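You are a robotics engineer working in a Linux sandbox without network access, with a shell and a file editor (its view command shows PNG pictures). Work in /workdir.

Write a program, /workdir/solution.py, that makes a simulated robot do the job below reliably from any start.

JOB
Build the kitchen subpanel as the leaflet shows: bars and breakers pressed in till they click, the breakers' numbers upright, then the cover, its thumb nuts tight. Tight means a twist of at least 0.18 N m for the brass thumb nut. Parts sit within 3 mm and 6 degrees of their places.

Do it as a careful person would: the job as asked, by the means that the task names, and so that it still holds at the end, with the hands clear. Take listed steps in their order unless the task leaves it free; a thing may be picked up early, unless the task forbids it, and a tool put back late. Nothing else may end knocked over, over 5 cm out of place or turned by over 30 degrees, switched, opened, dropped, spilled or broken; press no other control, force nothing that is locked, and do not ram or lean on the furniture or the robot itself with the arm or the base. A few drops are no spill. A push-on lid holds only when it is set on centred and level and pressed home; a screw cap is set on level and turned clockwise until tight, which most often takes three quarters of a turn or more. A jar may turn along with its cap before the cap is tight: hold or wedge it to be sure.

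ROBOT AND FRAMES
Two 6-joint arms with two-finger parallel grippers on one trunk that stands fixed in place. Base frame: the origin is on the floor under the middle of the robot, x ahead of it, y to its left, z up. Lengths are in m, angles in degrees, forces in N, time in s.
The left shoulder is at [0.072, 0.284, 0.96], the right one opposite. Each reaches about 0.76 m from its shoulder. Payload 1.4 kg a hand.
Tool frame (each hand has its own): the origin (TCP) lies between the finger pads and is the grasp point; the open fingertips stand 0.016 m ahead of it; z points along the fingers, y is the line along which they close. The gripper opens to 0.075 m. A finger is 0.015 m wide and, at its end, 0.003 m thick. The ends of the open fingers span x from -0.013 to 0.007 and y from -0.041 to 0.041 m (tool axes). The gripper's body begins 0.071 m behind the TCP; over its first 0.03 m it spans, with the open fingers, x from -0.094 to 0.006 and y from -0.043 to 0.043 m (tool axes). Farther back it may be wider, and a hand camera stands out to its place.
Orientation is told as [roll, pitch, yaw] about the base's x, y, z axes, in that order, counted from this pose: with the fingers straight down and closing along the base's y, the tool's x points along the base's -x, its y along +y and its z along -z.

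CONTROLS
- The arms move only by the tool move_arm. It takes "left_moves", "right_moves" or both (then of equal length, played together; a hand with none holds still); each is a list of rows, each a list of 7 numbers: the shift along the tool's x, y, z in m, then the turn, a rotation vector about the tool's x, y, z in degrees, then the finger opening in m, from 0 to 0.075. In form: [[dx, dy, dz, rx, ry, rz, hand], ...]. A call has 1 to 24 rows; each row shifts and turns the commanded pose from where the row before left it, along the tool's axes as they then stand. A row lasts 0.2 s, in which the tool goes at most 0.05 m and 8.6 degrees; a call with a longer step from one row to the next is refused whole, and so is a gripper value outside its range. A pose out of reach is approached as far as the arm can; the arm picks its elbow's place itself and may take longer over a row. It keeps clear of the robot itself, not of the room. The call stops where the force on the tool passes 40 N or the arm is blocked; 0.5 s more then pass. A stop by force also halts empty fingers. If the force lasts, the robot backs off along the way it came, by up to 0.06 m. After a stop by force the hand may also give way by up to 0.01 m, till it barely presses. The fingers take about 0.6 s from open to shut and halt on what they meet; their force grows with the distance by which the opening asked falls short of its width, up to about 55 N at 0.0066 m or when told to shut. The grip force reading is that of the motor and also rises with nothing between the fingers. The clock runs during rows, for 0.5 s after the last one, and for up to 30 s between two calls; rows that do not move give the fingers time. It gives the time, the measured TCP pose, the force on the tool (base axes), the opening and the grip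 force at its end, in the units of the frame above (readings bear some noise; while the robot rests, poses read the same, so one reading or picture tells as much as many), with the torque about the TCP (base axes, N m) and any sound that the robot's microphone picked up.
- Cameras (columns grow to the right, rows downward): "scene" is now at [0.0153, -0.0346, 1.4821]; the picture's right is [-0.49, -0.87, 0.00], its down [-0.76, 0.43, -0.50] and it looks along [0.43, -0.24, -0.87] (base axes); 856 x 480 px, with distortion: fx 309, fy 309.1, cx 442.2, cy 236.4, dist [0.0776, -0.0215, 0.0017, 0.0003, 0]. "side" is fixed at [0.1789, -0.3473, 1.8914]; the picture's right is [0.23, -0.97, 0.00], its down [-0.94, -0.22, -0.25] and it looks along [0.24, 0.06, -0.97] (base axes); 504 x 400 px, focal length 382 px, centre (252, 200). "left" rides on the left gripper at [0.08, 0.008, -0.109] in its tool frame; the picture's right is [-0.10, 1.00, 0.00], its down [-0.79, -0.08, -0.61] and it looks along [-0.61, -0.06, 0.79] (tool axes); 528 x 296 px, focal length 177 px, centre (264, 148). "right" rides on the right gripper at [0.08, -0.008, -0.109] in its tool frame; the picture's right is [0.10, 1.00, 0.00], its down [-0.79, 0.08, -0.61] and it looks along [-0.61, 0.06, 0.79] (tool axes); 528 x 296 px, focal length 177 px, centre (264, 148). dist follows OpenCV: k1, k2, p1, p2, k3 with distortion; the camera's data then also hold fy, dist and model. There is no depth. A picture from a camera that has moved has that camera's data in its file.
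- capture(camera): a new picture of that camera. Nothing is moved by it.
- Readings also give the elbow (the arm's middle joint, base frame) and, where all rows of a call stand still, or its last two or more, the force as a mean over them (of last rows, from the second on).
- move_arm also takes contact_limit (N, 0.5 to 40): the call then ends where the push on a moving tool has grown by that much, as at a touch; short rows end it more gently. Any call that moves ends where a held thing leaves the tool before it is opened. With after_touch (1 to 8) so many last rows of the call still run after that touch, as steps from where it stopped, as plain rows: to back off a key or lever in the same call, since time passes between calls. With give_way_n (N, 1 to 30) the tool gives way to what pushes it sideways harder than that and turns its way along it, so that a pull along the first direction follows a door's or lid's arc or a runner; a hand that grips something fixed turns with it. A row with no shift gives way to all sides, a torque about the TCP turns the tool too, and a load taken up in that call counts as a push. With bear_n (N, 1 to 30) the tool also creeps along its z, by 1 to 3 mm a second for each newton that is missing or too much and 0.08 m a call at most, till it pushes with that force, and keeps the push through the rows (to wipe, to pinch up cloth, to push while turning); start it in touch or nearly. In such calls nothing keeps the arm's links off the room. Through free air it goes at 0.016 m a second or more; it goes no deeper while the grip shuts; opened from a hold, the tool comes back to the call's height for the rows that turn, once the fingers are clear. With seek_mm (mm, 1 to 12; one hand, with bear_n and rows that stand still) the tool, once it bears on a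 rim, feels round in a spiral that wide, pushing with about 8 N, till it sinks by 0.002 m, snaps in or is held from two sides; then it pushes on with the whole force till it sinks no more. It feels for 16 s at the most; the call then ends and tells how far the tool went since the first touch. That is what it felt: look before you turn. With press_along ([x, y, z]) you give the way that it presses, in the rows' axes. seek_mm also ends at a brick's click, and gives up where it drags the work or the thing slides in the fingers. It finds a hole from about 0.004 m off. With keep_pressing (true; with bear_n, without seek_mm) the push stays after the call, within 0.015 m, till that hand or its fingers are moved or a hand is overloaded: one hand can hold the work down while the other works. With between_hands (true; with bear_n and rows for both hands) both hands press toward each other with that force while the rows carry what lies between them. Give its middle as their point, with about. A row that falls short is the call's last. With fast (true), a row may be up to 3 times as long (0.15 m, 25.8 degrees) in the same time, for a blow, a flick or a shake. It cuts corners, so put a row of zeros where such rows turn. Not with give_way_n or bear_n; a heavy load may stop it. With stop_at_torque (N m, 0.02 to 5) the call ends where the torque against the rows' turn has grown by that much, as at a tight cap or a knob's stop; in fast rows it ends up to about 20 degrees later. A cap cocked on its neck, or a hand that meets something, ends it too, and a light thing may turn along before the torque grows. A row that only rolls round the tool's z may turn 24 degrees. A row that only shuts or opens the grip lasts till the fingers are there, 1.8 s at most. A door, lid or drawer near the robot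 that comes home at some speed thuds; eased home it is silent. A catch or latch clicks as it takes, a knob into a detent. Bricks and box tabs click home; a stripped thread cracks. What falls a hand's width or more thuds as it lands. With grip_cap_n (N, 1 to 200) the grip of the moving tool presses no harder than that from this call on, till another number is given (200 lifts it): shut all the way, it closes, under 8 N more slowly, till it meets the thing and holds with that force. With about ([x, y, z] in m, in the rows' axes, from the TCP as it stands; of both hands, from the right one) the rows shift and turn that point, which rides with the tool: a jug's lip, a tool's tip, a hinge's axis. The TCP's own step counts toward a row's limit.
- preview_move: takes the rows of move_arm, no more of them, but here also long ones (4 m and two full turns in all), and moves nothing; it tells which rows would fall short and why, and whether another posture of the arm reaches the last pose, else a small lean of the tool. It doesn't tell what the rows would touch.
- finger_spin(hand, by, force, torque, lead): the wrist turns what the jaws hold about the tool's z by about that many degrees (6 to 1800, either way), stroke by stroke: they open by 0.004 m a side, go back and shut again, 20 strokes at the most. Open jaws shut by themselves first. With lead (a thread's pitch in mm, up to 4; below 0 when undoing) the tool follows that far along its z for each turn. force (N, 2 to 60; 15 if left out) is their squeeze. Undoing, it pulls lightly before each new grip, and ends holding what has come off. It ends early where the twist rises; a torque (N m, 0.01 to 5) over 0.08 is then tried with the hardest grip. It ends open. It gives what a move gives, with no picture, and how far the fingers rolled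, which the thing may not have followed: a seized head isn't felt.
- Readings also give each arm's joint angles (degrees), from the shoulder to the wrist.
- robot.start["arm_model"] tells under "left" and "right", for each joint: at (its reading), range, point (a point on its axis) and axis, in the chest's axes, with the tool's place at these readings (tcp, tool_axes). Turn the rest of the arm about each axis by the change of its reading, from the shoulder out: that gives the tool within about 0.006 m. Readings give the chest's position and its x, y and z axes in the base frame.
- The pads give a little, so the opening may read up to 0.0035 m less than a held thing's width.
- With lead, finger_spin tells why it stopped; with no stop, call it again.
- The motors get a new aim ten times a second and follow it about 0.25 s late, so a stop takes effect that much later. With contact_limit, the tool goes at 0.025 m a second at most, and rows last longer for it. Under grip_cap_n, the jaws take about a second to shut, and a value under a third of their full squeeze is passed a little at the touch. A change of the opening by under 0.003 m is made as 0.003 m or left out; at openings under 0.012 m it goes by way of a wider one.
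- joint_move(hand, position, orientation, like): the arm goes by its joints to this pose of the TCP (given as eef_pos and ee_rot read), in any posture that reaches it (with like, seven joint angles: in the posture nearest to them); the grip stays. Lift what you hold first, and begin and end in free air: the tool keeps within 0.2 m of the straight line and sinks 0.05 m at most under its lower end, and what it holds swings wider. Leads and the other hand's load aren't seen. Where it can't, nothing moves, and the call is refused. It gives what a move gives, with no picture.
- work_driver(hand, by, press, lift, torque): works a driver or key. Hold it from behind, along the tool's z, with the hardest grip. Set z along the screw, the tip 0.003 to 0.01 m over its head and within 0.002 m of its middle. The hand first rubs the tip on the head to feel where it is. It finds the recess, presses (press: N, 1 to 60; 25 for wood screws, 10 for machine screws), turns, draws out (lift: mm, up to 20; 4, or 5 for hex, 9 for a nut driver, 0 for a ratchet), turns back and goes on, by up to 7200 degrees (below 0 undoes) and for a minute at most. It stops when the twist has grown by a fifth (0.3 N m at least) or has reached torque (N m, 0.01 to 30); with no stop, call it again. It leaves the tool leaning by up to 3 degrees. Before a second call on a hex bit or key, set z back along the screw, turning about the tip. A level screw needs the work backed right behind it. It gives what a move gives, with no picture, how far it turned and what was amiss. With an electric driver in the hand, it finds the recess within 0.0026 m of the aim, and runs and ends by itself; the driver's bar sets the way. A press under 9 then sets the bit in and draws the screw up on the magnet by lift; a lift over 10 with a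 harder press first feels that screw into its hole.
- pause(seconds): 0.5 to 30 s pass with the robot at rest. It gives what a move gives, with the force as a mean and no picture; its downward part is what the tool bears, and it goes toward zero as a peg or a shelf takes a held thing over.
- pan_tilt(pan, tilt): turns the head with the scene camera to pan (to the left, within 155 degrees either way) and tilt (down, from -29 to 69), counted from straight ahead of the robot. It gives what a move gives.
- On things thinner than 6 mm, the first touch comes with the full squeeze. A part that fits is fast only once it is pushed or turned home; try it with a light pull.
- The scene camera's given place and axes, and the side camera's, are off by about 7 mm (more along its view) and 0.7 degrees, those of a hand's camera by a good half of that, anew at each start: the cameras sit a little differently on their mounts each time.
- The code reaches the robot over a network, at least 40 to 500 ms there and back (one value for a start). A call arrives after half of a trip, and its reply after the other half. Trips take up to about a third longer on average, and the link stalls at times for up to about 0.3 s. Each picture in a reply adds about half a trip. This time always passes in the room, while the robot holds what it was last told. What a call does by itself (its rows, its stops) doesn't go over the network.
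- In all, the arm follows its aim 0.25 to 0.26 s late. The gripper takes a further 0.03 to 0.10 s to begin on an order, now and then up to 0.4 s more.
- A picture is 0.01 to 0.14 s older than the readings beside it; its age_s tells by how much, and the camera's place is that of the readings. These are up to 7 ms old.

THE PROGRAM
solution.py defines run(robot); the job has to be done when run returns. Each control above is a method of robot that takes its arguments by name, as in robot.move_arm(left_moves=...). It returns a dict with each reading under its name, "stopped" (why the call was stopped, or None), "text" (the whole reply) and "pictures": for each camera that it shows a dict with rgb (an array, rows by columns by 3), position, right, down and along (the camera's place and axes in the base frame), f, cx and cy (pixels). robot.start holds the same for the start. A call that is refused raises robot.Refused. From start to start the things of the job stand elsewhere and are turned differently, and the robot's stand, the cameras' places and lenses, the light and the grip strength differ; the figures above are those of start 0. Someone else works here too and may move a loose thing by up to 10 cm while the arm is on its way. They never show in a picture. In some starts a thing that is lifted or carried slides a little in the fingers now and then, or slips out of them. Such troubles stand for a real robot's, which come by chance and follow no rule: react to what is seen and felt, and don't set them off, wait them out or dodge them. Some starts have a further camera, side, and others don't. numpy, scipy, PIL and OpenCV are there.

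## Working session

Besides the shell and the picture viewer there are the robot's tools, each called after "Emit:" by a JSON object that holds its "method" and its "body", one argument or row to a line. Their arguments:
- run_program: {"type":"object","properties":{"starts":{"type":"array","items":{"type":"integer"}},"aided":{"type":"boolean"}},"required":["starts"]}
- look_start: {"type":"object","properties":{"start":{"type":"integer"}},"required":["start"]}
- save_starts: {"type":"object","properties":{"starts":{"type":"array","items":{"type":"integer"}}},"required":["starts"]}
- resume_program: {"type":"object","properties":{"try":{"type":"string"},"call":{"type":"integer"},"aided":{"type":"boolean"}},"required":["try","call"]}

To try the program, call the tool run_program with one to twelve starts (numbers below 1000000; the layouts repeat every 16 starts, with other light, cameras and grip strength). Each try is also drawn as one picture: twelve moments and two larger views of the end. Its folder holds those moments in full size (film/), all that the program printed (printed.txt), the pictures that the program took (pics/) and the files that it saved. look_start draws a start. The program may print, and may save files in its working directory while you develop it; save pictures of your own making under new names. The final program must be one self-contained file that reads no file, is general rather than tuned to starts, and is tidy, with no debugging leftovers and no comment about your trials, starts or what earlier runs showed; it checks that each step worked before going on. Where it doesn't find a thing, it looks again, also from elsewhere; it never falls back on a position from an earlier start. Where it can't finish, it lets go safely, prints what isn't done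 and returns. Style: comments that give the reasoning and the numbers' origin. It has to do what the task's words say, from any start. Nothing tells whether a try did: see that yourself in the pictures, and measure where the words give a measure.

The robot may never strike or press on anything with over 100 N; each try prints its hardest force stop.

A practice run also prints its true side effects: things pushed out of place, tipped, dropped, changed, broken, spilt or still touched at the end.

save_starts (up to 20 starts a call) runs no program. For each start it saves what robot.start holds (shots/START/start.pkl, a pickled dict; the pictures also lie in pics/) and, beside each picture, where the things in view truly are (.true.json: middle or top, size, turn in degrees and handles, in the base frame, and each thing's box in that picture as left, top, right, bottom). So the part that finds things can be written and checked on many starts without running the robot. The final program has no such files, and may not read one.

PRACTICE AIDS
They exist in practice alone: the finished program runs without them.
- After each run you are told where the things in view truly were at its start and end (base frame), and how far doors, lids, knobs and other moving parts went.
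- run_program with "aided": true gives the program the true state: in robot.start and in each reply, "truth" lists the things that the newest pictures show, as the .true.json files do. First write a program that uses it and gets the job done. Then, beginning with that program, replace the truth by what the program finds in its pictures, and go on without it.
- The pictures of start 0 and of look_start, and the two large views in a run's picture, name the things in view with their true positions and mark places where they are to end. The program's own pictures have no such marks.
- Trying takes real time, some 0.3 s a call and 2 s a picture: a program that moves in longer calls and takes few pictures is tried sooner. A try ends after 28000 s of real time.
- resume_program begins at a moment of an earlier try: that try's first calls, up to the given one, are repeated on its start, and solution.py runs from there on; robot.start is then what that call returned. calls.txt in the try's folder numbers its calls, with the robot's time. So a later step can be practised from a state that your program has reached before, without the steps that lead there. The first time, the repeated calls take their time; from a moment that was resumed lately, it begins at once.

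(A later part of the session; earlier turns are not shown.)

Emit:
{"method": "run_program", "body": {
  "starts": [144,146,147,148,151,152,153,154,155,157,158],
  "aided": true
}}

```text
start 144: the program ran to its end; ended at 3697 s after 1809 calls; force stops 0; side effects: none; picture: runs/049_start144/film.png
truly, at the start (base frame, m): grey subpanel cover middle [0.526, 0.125, 0.74], turned 6.0 degrees; red breaker middle [0.5, -0.372, 0.764], turned 105.0 degrees; blue breaker middle [0.447, -0.464, 0.764], turned -73.0 degrees; white breaker middle [0.373, -0.651, 0.742], turned -12.0 degrees; wide green breaker middle [0.569, -0.47, 0.755], turned 85.0 degrees; red breaker middle [0.338, -0.259, 0.742], turned 161.0 degrees; red breaker middle [0.46, -0.553, 0.764], turned -22.0 degrees; blue breaker middle [0.377, -0.571, 0.764], turned -86.0 degrees; white breaker middle [0.697, -0.538, 0.742], turned -59.0 degrees; blue breaker middle [0.58, -0.593, 0.742], turned 129.0 degrees; short neutral bar middle [0.549, -0.029, 0.737], turned 3.0 degrees; short neutral bar middle [0.423, -0.206, 0.742], turned -86.0 degrees; long brass ground bar middle [0.358, -0.111, 0.737], turned -171.0 degrees; brass thumb nut middle [0.416, -0.062, 0.738], turned -89.0 degrees; brass thumb nut middle [0.362, -0.027, 0.738], turned 17.0 degrees; brass thumb nut middle [0.693, -0.303, 0.738], turned -153.0 degrees
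truly, at the end (base frame, m): grey subpanel cover middle [0.526, 0.125, 0.74], turned 6.0 degrees; red breaker middle [0.55, -0.213, 0.779], turned -90.0 degrees; blue breaker middle [0.55, -0.111, 0.779], turned -90.0 degrees; white breaker middle [0.55, -0.136, 0.779], turned -90.0 degrees; wide green breaker middle [0.55, -0.175, 0.779], turned -90.0 degrees; red breaker middle [0.55, -0.238, 0.778], turned -90.0 degrees; red breaker middle [0.55, -0.086, 0.778], turned -90.0 degrees; blue breaker middle [0.55, -0.263, 0.779], turned -91.0 degrees; white breaker middle [0.55, -0.289, 0.779], turned -91.0 degrees; blue breaker middle [0.55, -0.314, 0.779], turned -90.0 degrees; short neutral bar middle [0.482, -0.258, 0.766], turned 90.0 degrees; short neutral bar middle [0.482, -0.142, 0.766], turned 90.0 degrees; long brass ground bar middle [0.618, -0.2, 0.766], turned -90.0 degrees; brass thumb nut middle [0.416, -0.062, 0.738], turned -89.0 degrees; brass thumb nut middle [0.362, -0.027, 0.738], turned 17.0 degrees; brass thumb nut middle [0.587, -0.384, 0.738], turned -97.0 degrees
1808 t3693 11 white breaker FAILED
1809 t3697 end 1 latched 11

start 146: the program ran to its end; ended at 3005 s after 1590 calls; force stops 0; side effects: none; picture: runs/049_start146/film.png
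truly, at the start (base frame, m): grey subpanel cover middle [0.529, 0.315, 0.74], turned 11.0 degrees; red breaker middle [0.688, -0.309, 0.742], turned 147.0 degrees; blue breaker middle [0.639, -0.459, 0.742], turned -14.0 degrees; white breaker middle [0.475, -0.263, 0.742], turned -18.0 degrees; wide green breaker middle [0.509, -0.374, 0.755], turned -156.0 degrees; red breaker middle [0.403, -0.205, 0.742], turned -18.0 degrees; red breaker middle [0.664, -0.192, 0.742], turned 117.0 degrees; blue breaker middle [0.574, -0.239, 0.742], turned -176.0 degrees; white breaker middle [0.347, -0.299, 0.742], turned -69.0 degrees; blue breaker middle [0.394, -0.469, 0.742], turned 84.0 degrees; short neutral bar middle [0.423, 0.13, 0.742], turned -95.0 degrees; short neutral bar middle [0.4, 0.034, 0.742], turned -55.0 degrees; long brass ground bar middle [0.403, -0.091, 0.742], turned -93.0 degrees; brass thumb nut middle [0.36, 0.139, 0.738], turned 156.0 degrees; brass thumb nut middle [0.351, -0.052, 0.738], turned -157.0 degrees; brass thumb nut middle [0.331, 0.082, 0.738], turned 110.0 degrees
truly, at the end (base frame, m): grey subpanel cover middle [0.55, -0.001, 0.802], turned -90.0 degrees; red breaker middle [0.55, -0.038, 0.779], turned -91.0 degrees; blue breaker middle [0.55, -0.115, 0.779], turned -90.0 degrees; white breaker middle [0.55, 0.063, 0.779], turned -90.0 degrees; wide green breaker middle [0.55, 0.025, 0.779], turned -90.0 degrees; red breaker middle [0.55, 0.114, 0.779], turned -90.0 degrees; red breaker middle [0.55, -0.013, 0.779], turned -90.0 degrees; blue breaker middle [0.55, -0.064, 0.779], turned -91.0 degrees; white breaker middle [0.55, -0.089, 0.779], turned -90.0 degrees; blue breaker middle [0.55, 0.089, 0.779], turned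 -91.0 degrees; short neutral bar middle [0.482, -0.058, 0.766], turned 90.0 degrees; short neutral bar middle [0.482, 0.058, 0.766], turned -90.0 degrees; long brass ground bar middle [0.618, 0.0, 0.766], turned -90.0 degrees; brass thumb nut middle [0.632, 0.132, 0.801], turned -151.0 degrees; brass thumb nut middle [0.632, -0.132, 0.801], turned -45.0 degrees; brass thumb nut middle [0.468, 0.132, 0.801], turned 174.0 degrees
Setback with the white breaker: the grasp doesn't suit the place
1590 t3005 end 0 latched 12

start 147: the program ran to its end; ended at 5499 s after 2011 calls; force stops 0; side effects: none; picture: runs/049_start147/film.png
truly, at the start (base frame, m): grey subpanel cover middle [0.455, 0.233, 0.74], turned 178.0 degrees; red breaker middle [0.576, -0.412, 0.764], turned -93.0 degrees; blue breaker middle [0.622, -0.527, 0.742], turned 156.0 degrees; white breaker middle [0.363, -0.487, 0.742], turned 93.0 degrees; wide green breaker middle [0.575, -0.33, 0.755], turned 82.0 degrees; red breaker middle [0.35, -0.355, 0.742], turned 126.0 degrees; red breaker middle [0.685, -0.408, 0.742], turned -18.0 degrees; blue breaker middle [0.439, -0.473, 0.742], turned -177.0 degrees; white breaker middle [0.465, -0.359, 0.742], turned -41.0 degrees; blue breaker middle [0.497, -0.531, 0.742], turned -87.0 degrees; short neutral bar middle [0.735, -0.094, 0.737], turned 103.0 degrees; short neutral bar middle [0.381, 0.004, 0.737], turned 43.0 degrees; long brass ground bar middle [0.383, -0.25, 0.737], turned 26.0 degrees; brass thumb nut middle [0.567, 0.094, 0.738], turned -10.0 degrees; brass thumb nut middle [0.423, 0.096, 0.738], turned -92.0 degrees; brass thumb nut middle [0.395, -0.169, 0.738], turned 64.0 degrees
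truly, at the end (base frame, m): grey subpanel cover middle [0.451, 0.234, 0.74], turned 178.0 degrees; red breaker middle [0.576, -0.412, 0.764], turned -93.0 degrees; blue breaker middle [0.622, -0.527, 0.742], turned 156.0 degrees; white breaker middle [0.393, -0.657, 0.742], turned 30.0 degrees; wide green breaker middle [0.575, -0.33, 0.755], turned 82.0 degrees; red breaker middle [0.35, -0.355, 0.742], turned 126.0 degrees; red breaker middle [0.685, -0.408, 0.742], turned -18.0 degrees; blue breaker middle [0.439, -0.473, 0.742], turned -177.0 degrees; white breaker middle [0.465, -0.36, 0.742], turned -37.0 degrees; blue breaker middle [0.497, -0.531, 0.742], turned -87.0 degrees; short neutral bar middle [0.482, -0.042, 0.766], turned -90.0 degrees; short neutral bar middle [0.462, -0.043, 0.745], turned -90.0 degrees; long brass ground bar middle [0.618, -0.1, 0.766], turned 90.0 degrees; brass thumb nut middle [0.567, 0.094, 0.738], turned -10.0 degrees; brass thumb nut middle [0.423, 0.096, 0.738], turned -92.0 degrees; brass thumb nut middle [0.395, -0.169, 0.738], turned 64.0 degrees
Setback with the neutral bar: stopped in row 10 (right hand): the held thing left the tool
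Setback with the neutral bar: the bar doesn't find its pocket
Setback with the neutral bar: the bar doesn't find its pocket
Setback with the neutral bar: the bar doesn't find its pocket
Setback with the neutral bar: the bar doesn't find its pocket
Setback with the neutral bar: the fingers missed
Setback with the neutral bar: the fingers missed
2011 t5499 TIME

start 148: the program ran to its end; ended at 3236 s after 1681 calls; force stops 0; side effects: none; picture: runs/049_start148/film.png
truly, at the start (base frame, m): grey subpanel cover middle [0.575, 0.229, 0.74], turned 4.0 degrees; red breaker middle [0.367, -0.461, 0.742], turned -160.0 degrees; blue breaker middle [0.498, -0.347, 0.742], turned 163.0 degrees; white breaker middle [0.474, -0.269, 0.764], turned -87.0 degrees; wide green breaker middle [0.708, -0.257, 0.755], turned 78.0 degrees; red breaker middle [0.565, -0.455, 0.742], turned 6.0 degrees; red breaker middle [0.449, -0.464, 0.742], turned 5.0 degrees; blue breaker middle [0.584, -0.254, 0.742], turned 20.0 degrees; white breaker middle [0.367, -0.34, 0.742], turned -155.0 degrees; blue breaker middle [0.631, -0.366, 0.764], turned -84.0 degrees; short neutral bar middle [0.422, 0.063, 0.742], turned -98.0 degrees; short neutral bar middle [0.414, -0.047, 0.737], turned 44.0 degrees; long brass ground bar middle [0.411, -0.177, 0.737], turned 127.0 degrees; brass thumb nut middle [0.349, 0.047, 0.738], turned -163.0 degrees; brass thumb nut middle [0.346, -0.007, 0.738], turned 164.0 degrees; brass thumb nut middle [0.345, -0.093, 0.738], turned -44.0 degrees
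truly, at the end (base frame, m): grey subpanel cover middle [0.551, -0.051, 0.802], turned -90.0 degrees; red breaker middle [0.55, 0.064, 0.779], turned -90.0 degrees; blue breaker middle [0.55, -0.114, 0.779], turned -91.0 degrees; white breaker middle [0.55, 0.013, 0.779], turned -91.0 degrees; wide green breaker middle [0.55, -0.025, 0.779], turned -90.0 degrees; red breaker middle [0.55, -0.088, 0.779], turned -91.0 degrees; red breaker middle [0.55, -0.063, 0.779], turned -91.0 degrees; blue breaker middle [0.55, -0.165, 0.779], turned -90.0 degrees; white breaker middle [0.55, -0.139, 0.779], turned -90.0 degrees; blue breaker middle [0.55, 0.039, 0.779], turned -90.0 degrees; short neutral bar middle [0.482, 0.008, 0.766], turned -90.0 degrees; short neutral bar middle [0.482, -0.108, 0.766], turned -90.0 degrees; long brass ground bar middle [0.618, -0.05, 0.766], turned -90.0 degrees; brass thumb nut middle [0.468, 0.082, 0.801], turned -94.0 degrees; brass thumb nut middle [0.468, -0.182, 0.801], turned 138.0 degrees; brass thumb nut middle [0.632, 0.082, 0.801], turned 57.0 degrees
1681 t3236 end 0 latched 12

start 151: the program ran to its end; ended at 3719 s after 1769 calls; force stops 0; side effects: none; picture: runs/049_start151/film.png
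truly, at the start (base frame, m): grey subpanel cover middle [0.472, 0.41, 0.74], turned -2.0 degrees; red breaker middle [0.489, -0.331, 0.764], turned -1.0 degrees; blue breaker middle [0.354, -0.328, 0.742], turned -25.0 degrees; white breaker middle [0.695, -0.29, 0.742], turned -68.0 degrees; wide green breaker middle [0.568, -0.1, 0.764], turned -100.0 degrees; red breaker middle [0.441, -0.33, 0.742], turned 136.0 degrees; red breaker middle [0.478, -0.166, 0.764], turned -83.0 degrees; blue breaker middle [0.427, -0.23, 0.742], turned -94.0 degrees; white breaker middle [0.584, -0.327, 0.742], turned 85.0 degrees; blue breaker middle [0.687, -0.177, 0.742], turned 79.0 degrees; short neutral bar middle [0.425, 0.093, 0.737], turned -92.0 degrees; short neutral bar middle [0.697, -0.081, 0.737], turned 8.0 degrees; long brass ground bar middle [0.446, -0.092, 0.737], turned 167.0 degrees; brass thumb nut middle [0.343, 0.008, 0.738], turned -58.0 degrees; brass thumb nut middle [0.366, 0.081, 0.738], turned -78.0 degrees; brass thumb nut middle [0.341, -0.173, 0.738], turned 22.0 degrees
truly, at the end (base frame, m): grey subpanel cover middle [0.551, 0.101, 0.802], turned -90.0 degrees; red breaker middle [0.55, 0.214, 0.779], turned -90.0 degrees; blue breaker middle [0.55, 0.036, 0.779], turned -90.0 degrees; white breaker middle [0.55, 0.011, 0.779], turned -90.0 degrees; wide green breaker middle [0.55, 0.125, 0.779], turned -90.0 degrees; red breaker middle [0.55, 0.062, 0.779], turned -90.0 degrees; red breaker middle [0.55, 0.087, 0.779], turned -90.0 degrees; blue breaker middle [0.55, 0.189, 0.779], turned -90.0 degrees; white breaker middle [0.55, 0.163, 0.779], turned -90.0 degrees; blue breaker middle [0.55, -0.015, 0.779], turned -90.0 degrees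; short neutral bar middle [0.482, 0.158, 0.766], turned 90.0 degrees; short neutral bar middle [0.482, 0.042, 0.766], turned -90.0 degrees; long brass ground bar middle [0.618, 0.1, 0.766], turned 90.0 degrees; brass thumb nut middle [0.632, 0.232, 0.801], turned -95.0 degrees; brass thumb nut middle [0.632, -0.032, 0.801], turned -75.0 degrees; brass thumb nut middle [0.468, -0.032, 0.801], turned -71.0 degrees
Setback with the neutral bar: the fingers missed
1769 t3719 end 0 latched 12

start 152: the program ran to its end; ended at 5248 s after 2403 calls; force stops 0; side effects: cover nut is still touched; picture: runs/049_start152/film.png
truly, at the start (base frame, m): grey subpanel cover middle [0.586, 0.248, 0.74], turned 12.0 degrees; red breaker middle [0.75, -0.429, 0.742], turned -86.0 degrees; blue breaker middle [0.532, -0.474, 0.742], turned 1.0 degrees; white breaker middle [0.466, -0.152, 0.742], turned -167.0 degrees; wide green breaker middle [0.748, -0.295, 0.755], turned -81.0 degrees; red breaker middle [0.388, -0.239, 0.742], turned -38.0 degrees; red breaker middle [0.633, -0.399, 0.742], turned 112.0 degrees; blue breaker middle [0.423, -0.492, 0.742], turned 144.0 degrees; white breaker middle [0.52, -0.271, 0.742], turned -64.0 degrees; blue breaker middle [0.637, -0.279, 0.742], turned -59.0 degrees; short neutral bar middle [0.411, -0.053, 0.737], turned 85.0 degrees; short neutral bar middle [0.757, -0.113, 0.737], turned -71.0 degrees; long brass ground bar middle [0.413, 0.053, 0.737], turned -102.0 degrees; brass thumb nut middle [0.401, -0.174, 0.738], turned -22.0 degrees; brass thumb nut middle [0.38, 0.192, 0.738], turned 88.0 degrees; brass thumb nut middle [0.479, -0.022, 0.738], turned -47.0 degrees
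truly, at the end (base frame, m): grey subpanel cover middle [0.601, -0.051, 0.802], turned -90.0 degrees; red breaker middle [0.6, -0.088, 0.779], turned -90.0 degrees; blue breaker middle [0.6, 0.039, 0.779], turned -90.0 degrees; white breaker middle [0.6, -0.139, 0.779], turned -90.0 degrees; wide green breaker middle [0.6, -0.025, 0.779], turned -90.0 degrees; red breaker middle [0.6, 0.064, 0.779], turned -91.0 degrees; red breaker middle [0.6, -0.063, 0.778], turned -90.0 degrees; blue breaker middle [0.6, -0.165, 0.779], turned -90.0 degrees; white breaker middle [0.6, 0.013, 0.779], turned -90.0 degrees; blue breaker middle [0.6, -0.114, 0.779], turned -90.0 degrees; short neutral bar middle [0.532, 0.008, 0.766], turned 90.0 degrees; short neutral bar middle [0.532, -0.108, 0.766], turned 90.0 degrees; long brass ground bar middle [0.668, -0.05, 0.766], turned -90.0 degrees; brass thumb nut middle [0.682, -0.182, 0.801], turned 18.0 degrees; brass thumb nut middle [0.518, 0.082, 0.801], turned -58.0 degrees; brass thumb nut middle [0.518, -0.182, 0.807], turned -75.0 degrees
Setback with the ground bar: the grasp doesn't suit the stroke
Setback with the neutral bar: the fingers missed
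Setback with the red breaker: stopped in row 4 (right hand): the held thing left the tool
Setback with the white breaker: stopped in row 7 (left hand): the arm was blocked (hand on something outside)
2403 t5248 TIME

start 153: the program ran to its end; ended at 4578 s after 2004 calls; force stops 0; side effects: none; picture: runs/049_start153/film.png
truly, at the start (base frame, m): grey subpanel cover middle [0.558, 0.541, 0.74], turned -18.0 degrees; red breaker middle [0.625, 0.012, 0.742], turned -97.0 degrees; blue breaker middle [0.462, -0.088, 0.742], turned 91.0 degrees; white breaker middle [0.635, -0.092, 0.742], turned 14.0 degrees; wide green breaker middle [0.497, 0.003, 0.755], turned 87.0 degrees; red breaker middle [0.325, -0.185, 0.742], turned -81.0 degrees; red breaker middle [0.4, 0.03, 0.742], turned -3.0 degrees; blue breaker middle [0.274, 0.075, 0.742], turned -174.0 degrees; white breaker middle [0.309, -0.031, 0.742], turned 0.0 degrees; blue breaker middle [0.56, -0.227, 0.742], turned 117.0 degrees; short neutral bar middle [0.341, 0.391, 0.737], turned -58.0 degrees; short neutral bar middle [0.632, 0.201, 0.737], turned 105.0 degrees; long brass ground bar middle [0.365, 0.276, 0.737], turned 66.0 degrees; brass thumb nut middle [0.287, 0.468, 0.738], turned -24.0 degrees; brass thumb nut middle [0.279, 0.23, 0.738], turned 172.0 degrees; brass thumb nut middle [0.502, 0.078, 0.738], turned -81.0 degrees
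truly, at the end (base frame, m): grey subpanel cover middle [0.501, 0.251, 0.802], turned -90.0 degrees; red breaker middle [0.5, 0.212, 0.779], turned -90.0 degrees; blue breaker middle [0.5, 0.186, 0.779], turned -90.0 degrees; white breaker middle [0.5, 0.313, 0.779], turned -89.0 degrees; wide green breaker middle [0.5, 0.275, 0.779], turned -89.0 degrees; red breaker middle [0.5, 0.237, 0.779], turned -89.0 degrees; red breaker middle [0.5, 0.364, 0.779], turned -90.0 degrees; blue breaker middle [0.5, 0.339, 0.779], turned -90.0 degrees; white breaker middle [0.5, 0.161, 0.779], turned -90.0 degrees; blue breaker middle [0.5, 0.135, 0.779], turned -91.0 degrees; short neutral bar middle [0.432, 0.308, 0.766], turned -91.0 degrees; short neutral bar middle [0.432, 0.192, 0.766], turned 90.0 degrees; long brass ground bar middle [0.568, 0.25, 0.766], turned -90.0 degrees; brass thumb nut middle [0.582, 0.118, 0.801], turned 34.0 degrees; brass thumb nut middle [0.418, 0.382, 0.801], turned 125.0 degrees; brass thumb nut middle [0.418, 0.118, 0.801], turned -95.0 degrees
Setback with the neutral bar: the bar doesn't find its pocket
Setback with the cover: stopped in row 11 (left hand): the held thing left the tool
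2004 t4578 end 0 latched 12

start 154: the program ran to its end; ended at 3904 s after 2161 calls; force stops 0; side effects: none; picture: runs/049_start154/film.png
truly, at the start (base frame, m): grey subpanel cover middle [0.596, 0.221, 0.74], turned -6.0 degrees; red breaker middle [0.662, -0.5, 0.742], turned 170.0 degrees; blue breaker middle [0.5, -0.38, 0.742], turned -66.0 degrees; white breaker middle [0.519, -0.305, 0.742], turned -137.0 degrees; wide green breaker middle [0.72, -0.348, 0.755], turned -140.0 degrees; red breaker middle [0.391, -0.552, 0.742], turned 116.0 degrees; red breaker middle [0.715, -0.217, 0.742], turned 148.0 degrees; blue breaker middle [0.365, -0.275, 0.742], turned 143.0 degrees; white breaker middle [0.387, -0.438, 0.742], turned -29.0 degrees; blue breaker middle [0.511, -0.494, 0.742], turned 139.0 degrees; short neutral bar middle [0.414, 0.046, 0.742], turned -81.0 degrees; short neutral bar middle [0.403, -0.072, 0.737], turned -132.0 degrees; long brass ground bar middle [0.414, -0.174, 0.742], turned -91.0 degrees; brass thumb nut middle [0.365, 0.001, 0.738], turned 33.0 degrees; brass thumb nut middle [0.336, -0.057, 0.738], turned -85.0 degrees; brass thumb nut middle [0.32, -0.104, 0.738], turned -147.0 degrees
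truly, at the end (base frame, m): grey subpanel cover middle [0.551, -0.099, 0.802], turned -90.0 degrees; red breaker middle [0.55, -0.138, 0.779], turned -90.0 degrees; blue breaker middle [0.55, -0.215, 0.779], turned -90.0 degrees; white breaker middle [0.55, -0.189, 0.779], turned -90.0 degrees; wide green breaker middle [0.55, -0.075, 0.779], turned -90.0 degrees; red breaker middle [0.55, 0.014, 0.779], turned -90.0 degrees; red breaker middle [0.55, -0.113, 0.779], turned -90.0 degrees; blue breaker middle [0.55, -0.164, 0.779], turned -89.0 degrees; white breaker middle [0.55, -0.037, 0.779], turned -90.0 degrees; blue breaker middle [0.55, -0.011, 0.779], turned -90.0 degrees; short neutral bar middle [0.482, -0.042, 0.766], turned -90.0 degrees; short neutral bar middle [0.482, -0.158, 0.766], turned -90.0 degrees; brass thumb nut middle [0.632, 0.032, 0.801], turned -48.0 degrees; brass thumb nut middle [0.468, 0.032, 0.801], turned 122.0 degrees; brass thumb nut middle [0.632, -0.232, 0.801], turned 152.0 degrees; brass thumb nut middle [0.468, -0.232, 0.801], turned -86.0 degrees
Setback with the red breaker: the grasp doesn't suit the place
Setback with the blue breaker: the grasp doesn't suit the place
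Setback with the blue breaker: the grasp doesn't suit the place
Setback with the blue breaker: the grasp doesn't suit the place
Setback with the blue breaker: the fingers missed
2161 t3904 end 0 latched 12

start 155: the program ran to its end; ended at 3560 s after 1901 calls; force stops 0; side effects: none; picture: runs/049_start155/film.png
truly, at the start (base frame, m): grey subpanel cover middle [0.53, 0.295, 0.74], turned 18.0 degrees; red breaker middle [0.693, -0.343, 0.764], turned -113.0 degrees; blue breaker middle [0.49, -0.294, 0.742], turned 171.0 degrees; white breaker middle [0.498, -0.216, 0.764], turned -79.0 degrees; wide green breaker middle [0.599, -0.216, 0.764], turned -85.0 degrees; red breaker middle [0.5, -0.401, 0.742], turned -92.0 degrees; red breaker middle [0.611, -0.441, 0.742], turned -77.0 degrees; blue breaker middle [0.378, -0.408, 0.742], turned -156.0 degrees; white breaker middle [0.413, -0.105, 0.742], turned -178.0 degrees; blue breaker middle [0.598, -0.309, 0.764], turned -113.0 degrees; short neutral bar middle [0.326, 0.037, 0.737], turned 116.0 degrees; short neutral bar middle [0.378, 0.106, 0.737], turned 169.0 degrees; long brass ground bar middle [0.72, -0.131, 0.737], turned 119.0 degrees; brass thumb nut middle [0.411, -0.201, 0.738], turned -40.0 degrees; brass thumb nut middle [0.34, -0.029, 0.738], turned 93.0 degrees; brass thumb nut middle [0.395, -0.26, 0.738], turned -48.0 degrees
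truly, at the end (base frame, m): grey subpanel cover middle [0.551, -0.001, 0.802], turned -90.0 degrees; red breaker middle [0.55, -0.013, 0.779], turned -90.0 degrees; blue breaker middle [0.55, -0.115, 0.779], turned -89.0 degrees; white breaker middle [0.55, 0.063, 0.779], turned -90.0 degrees; wide green breaker middle [0.55, 0.025, 0.779], turned -90.0 degrees; red breaker middle [0.55, 0.114, 0.779], turned -90.0 degrees; red breaker middle [0.55, -0.038, 0.779], turned -90.0 degrees; blue breaker middle [0.55, -0.064, 0.779], turned -90.0 degrees; white breaker middle [0.55, -0.089, 0.779], turned -90.0 degrees; blue breaker middle [0.55, 0.089, 0.779], turned -90.0 degrees; short neutral bar middle [0.482, -0.058, 0.766], turned 90.0 degrees; short neutral bar middle [0.482, 0.058, 0.766], turned 90.0 degrees; long brass ground bar middle [0.618, 0.0, 0.766], turned -90.0 degrees; brass thumb nut middle [0.632, -0.132, 0.801], turned -39.0 degrees; brass thumb nut middle [0.632, 0.132, 0.801], turned 126.0 degrees; brass thumb nut middle [0.468, -0.132, 0.801], turned 52.0 degrees
1901 t3560 end 0 latched 12

start 157: the program ran to its end; ended at 3854 s after 2021 calls; force stops 1, the hardest at 40 N; side effects: none; picture: runs/049_start157/film.png
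truly, at the start (base frame, m): grey subpanel cover middle [0.488, 0.414, 0.74], turned 6.0 degrees; red breaker middle [0.477, -0.294, 0.742], turned 65.0 degrees; blue breaker middle [0.358, -0.35, 0.742], turned -119.0 degrees; white breaker middle [0.652, -0.321, 0.742], turned 159.0 degrees; wide green breaker middle [0.69, -0.078, 0.755], turned -129.0 degrees; red breaker middle [0.509, -0.105, 0.742], turned -142.0 degrees; red breaker middle [0.484, -0.213, 0.742], turned -120.0 degrees; blue breaker middle [0.375, -0.252, 0.742], turned -135.0 degrees; white breaker middle [0.377, -0.13, 0.742], turned -138.0 degrees; blue breaker middle [0.671, -0.201, 0.742], turned -5.0 degrees; short neutral bar middle [0.396, 0.014, 0.737], turned 53.0 degrees; short neutral bar middle [0.424, 0.104, 0.742], turned -91.0 degrees; long brass ground bar middle [0.331, 0.079, 0.742], turned -92.0 degrees; brass thumb nut middle [0.427, 0.201, 0.738], turned 56.0 degrees; brass thumb nut middle [0.334, 0.197, 0.738], turned 6.0 degrees; brass thumb nut middle [0.375, 0.097, 0.738], turned 81.0 degrees
truly, at the end (base frame, m): grey subpanel cover middle [0.551, 0.101, 0.802], turned -90.0 degrees; red breaker middle [0.55, 0.087, 0.779], turned -91.0 degrees; blue breaker middle [0.55, -0.015, 0.779], turned -90.0 degrees; white breaker middle [0.55, 0.011, 0.779], turned -91.0 degrees; wide green breaker middle [0.55, 0.125, 0.779], turned -90.0 degrees; red breaker middle [0.55, 0.062, 0.779], turned -91.0 degrees; red breaker middle [0.55, 0.214, 0.779], turned -90.0 degrees; blue breaker middle [0.55, 0.036, 0.779], turned -91.0 degrees; white breaker middle [0.55, 0.163, 0.779], turned -90.0 degrees; blue breaker middle [0.55, 0.189, 0.779], turned -90.0 degrees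; short neutral bar middle [0.482, 0.042, 0.766], turned -90.0 degrees; short neutral bar middle [0.482, 0.158, 0.766], turned 90.0 degrees; long brass ground bar middle [0.618, 0.1, 0.766], turned 90.0 degrees; brass thumb nut middle [0.468, -0.032, 0.801], turned 32.0 degrees; brass thumb nut middle [0.468, 0.232, 0.801], turned 15.0 degrees; brass thumb nut middle [0.632, 0.232, 0.801], turned 99.0 degrees
2021 t3854 end 0 latched 12

start 158: the program ran to its end; ended at 3000 s after 1711 calls; force stops 0; side effects: none; picture: runs/049_start158/film.png
truly, at the start (base frame, m): grey subpanel cover middle [0.535, 0.357, 0.74], turned -1.0 degrees; red breaker middle [0.58, -0.203, 0.742], turned -164.0 degrees; blue breaker middle [0.367, -0.354, 0.742], turned 178.0 degrees; white breaker middle [0.433, -0.363, 0.764], turned -38.0 degrees; wide green breaker middle [0.697, -0.216, 0.755], turned 125.0 degrees; red breaker middle [0.466, -0.255, 0.742], turned 155.0 degrees; red breaker middle [0.646, -0.34, 0.742], turned -114.0 degrees; blue breaker middle [0.369, -0.207, 0.742], turned -7.0 degrees; white breaker middle [0.39, 0.026, 0.742], turned -60.0 degrees; blue breaker middle [0.517, -0.365, 0.742], turned 176.0 degrees; short neutral bar middle [0.426, 0.206, 0.737], turned 171.0 degrees; short neutral bar middle [0.47, 0.072, 0.742], turned -89.0 degrees; long brass ground bar middle [0.469, -0.047, 0.737], turned -72.0 degrees; brass thumb nut middle [0.434, 0.142, 0.738], turned -166.0 degrees; brass thumb nut middle [0.388, 0.084, 0.738], turned 29.0 degrees; brass thumb nut middle [0.46, -0.156, 0.738], turned 64.0 degrees
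truly, at the end (base frame, m): grey subpanel cover middle [0.535, 0.357, 0.74], turned -1.0 degrees; red breaker middle [0.6, 0.012, 0.779], turned -90.0 degrees; blue breaker middle [0.6, -0.014, 0.779], turned -90.0 degrees; white breaker middle [0.6, -0.039, 0.779], turned -90.0 degrees; wide green breaker middle [0.6, 0.075, 0.779], turned -90.0 degrees; red breaker middle [0.6, 0.164, 0.779], turned -90.0 degrees; red breaker middle [0.6, 0.037, 0.779], turned -90.0 degrees; blue breaker middle [0.6, 0.139, 0.779], turned -90.0 degrees; white breaker middle [0.39, 0.027, 0.742], turned -59.0 degrees; blue breaker middle [0.6, -0.065, 0.779], turned -90.0 degrees; short neutral bar middle [0.532, -0.008, 0.766], turned 90.0 degrees; short neutral bar middle [0.532, 0.108, 0.766], turned -90.0 degrees; long brass ground bar middle [0.668, 0.05, 0.766], turned 90.0 degrees; brass thumb nut middle [0.434, 0.142, 0.738], turned -166.0 degrees; brass thumb nut middle [0.388, 0.084, 0.738], turned 29.0 degrees; brass thumb nut middle [0.46, -0.156, 0.738], turned 64.0 degrees
Setback with the ground bar: stopped in row 2 (left hand): the held thing left the tool
Setback with the ground bar: stopped in row 1 (left hand): the held thing left the tool
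Setback with the ground bar: stopped in row 20 (left hand): the held thing left the tool
Setback with the green breaker: stopped in row 4 (right hand): the held thing left the tool
Setback with the green breaker: the grasp doesn't suit the place
Setback with the green breaker: the grasp doesn't suit the place
Setback with the green breaker: the grasp doesn't suit the place
Setback with the green breaker: the grasp doesn't suit the place
Setback with the green breaker: the grasp doesn't suit the place
Setback with the blue breaker: stopped in row 24 (right hand): the held thing left the tool
Setback with the white breaker: stopped in row 2 (left hand): the held thing left the tool
Setback with the white breaker: stopped in row 1 (left hand): the held thing left the tool
1570 t2675 10 white breaker FAILED
1711 t3000 end 1 latched 11
```

```bash
cd /workdir && ls && ls runs | tail -15 && wc -l src/*.py
```

```text
__pycache__
ba0.py
barrel.py
boxfits.pkl
boxfits2.pkl
boxfits3.pkl
brel.py
brkviews.pkl
build.py
cfg.json
cl.py
data
dev.py
drs.py
e42.py
e43.py
e44.py
e45.py
e46.py
e47.py
e48.py
e49.py
e50.py
e51.py
e52.py
e53.py
e54.py
e55.py
e56.py
e57.py
e58.py
e59.py
e60.py
e61.py
e62.py
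ed.py
ev.py
exs.py
fin.py
fitbox.py
fitbrk.py
h1.npy
h2.npy
heard.py
heldset.py
lab9.py
mkclose.py
mkdata.py
mkheld.py
mkheld2.py
mkheld3.py
mkheld4.py
mkw.py
mm.py
mock.py
mont.py
mounts.pkl
mx.py
nn.py
nuterr.py
nuts.py
o1
o1.txt
o2
o2.txt
oor.py
pics
pl.py
pops.py
prs.py
prstat.py
q1.py
q2.py
q3.py
q4.py
runs
seatst.py
shots
slips.py
sol_drag.py
sol_main.py
sol_nut.py
sol_nut2.py
sol_press.py
sol_t.py
solution.py
spr.py
src
src_v1
src_v10
src_v11
src_v12
src_v13
src_v14
src_v15
src_v2
src_v3
src_v4
src_v5
src_v6
src_v7
src_v8
src_v9
src_v9b
st.py
st2.py
start0
stops.py
swing.py
t1.py
t10.py
t2.py
t20.py
t21.py
t22.py
t23.py
t24.py
t25.py
t3.py
t4.py
t5.py
t6.py
t7.py
t8.py
t9.py
t_kin.py
task.py
task2.py
task3.py
tclose.py
tcov.py
tdet.py
tdet8.py
tex.py
tfar.py
tft.py
theld.py
theld4.py
tin.py
top.py
tplan.py
tplan2.py
tpress.py
tr.py
tres.py
tri.pkl
trk.py
tstroke.py
tw.py
tw2.py
up.py
v
vdet.py
zoom.py
047_start142
047_start143
048_start128
048_start136
049_start144
049_start146
049_start147
049_start148
049_start151
049_start152
049_start153
049_start154
049_start155
049_start157
049_start158
   265 src/arm.py
    45 src/cam.py
   157 src/cell.py
   158 src/colours.py
    65 src/devlog.py
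   151 src/edges.py
    69 src/explore.py
    91 src/grips.py
    59 src/hand.py
   116 src/kin.py
    64 src/lab.py
    51 src/parts.py
   406 src/plan.py
   145 src/room.py
   376 src/search.py
   126 src/shapes.py
    20 src/tap.py
   833 src/work.py
  3197 total
```

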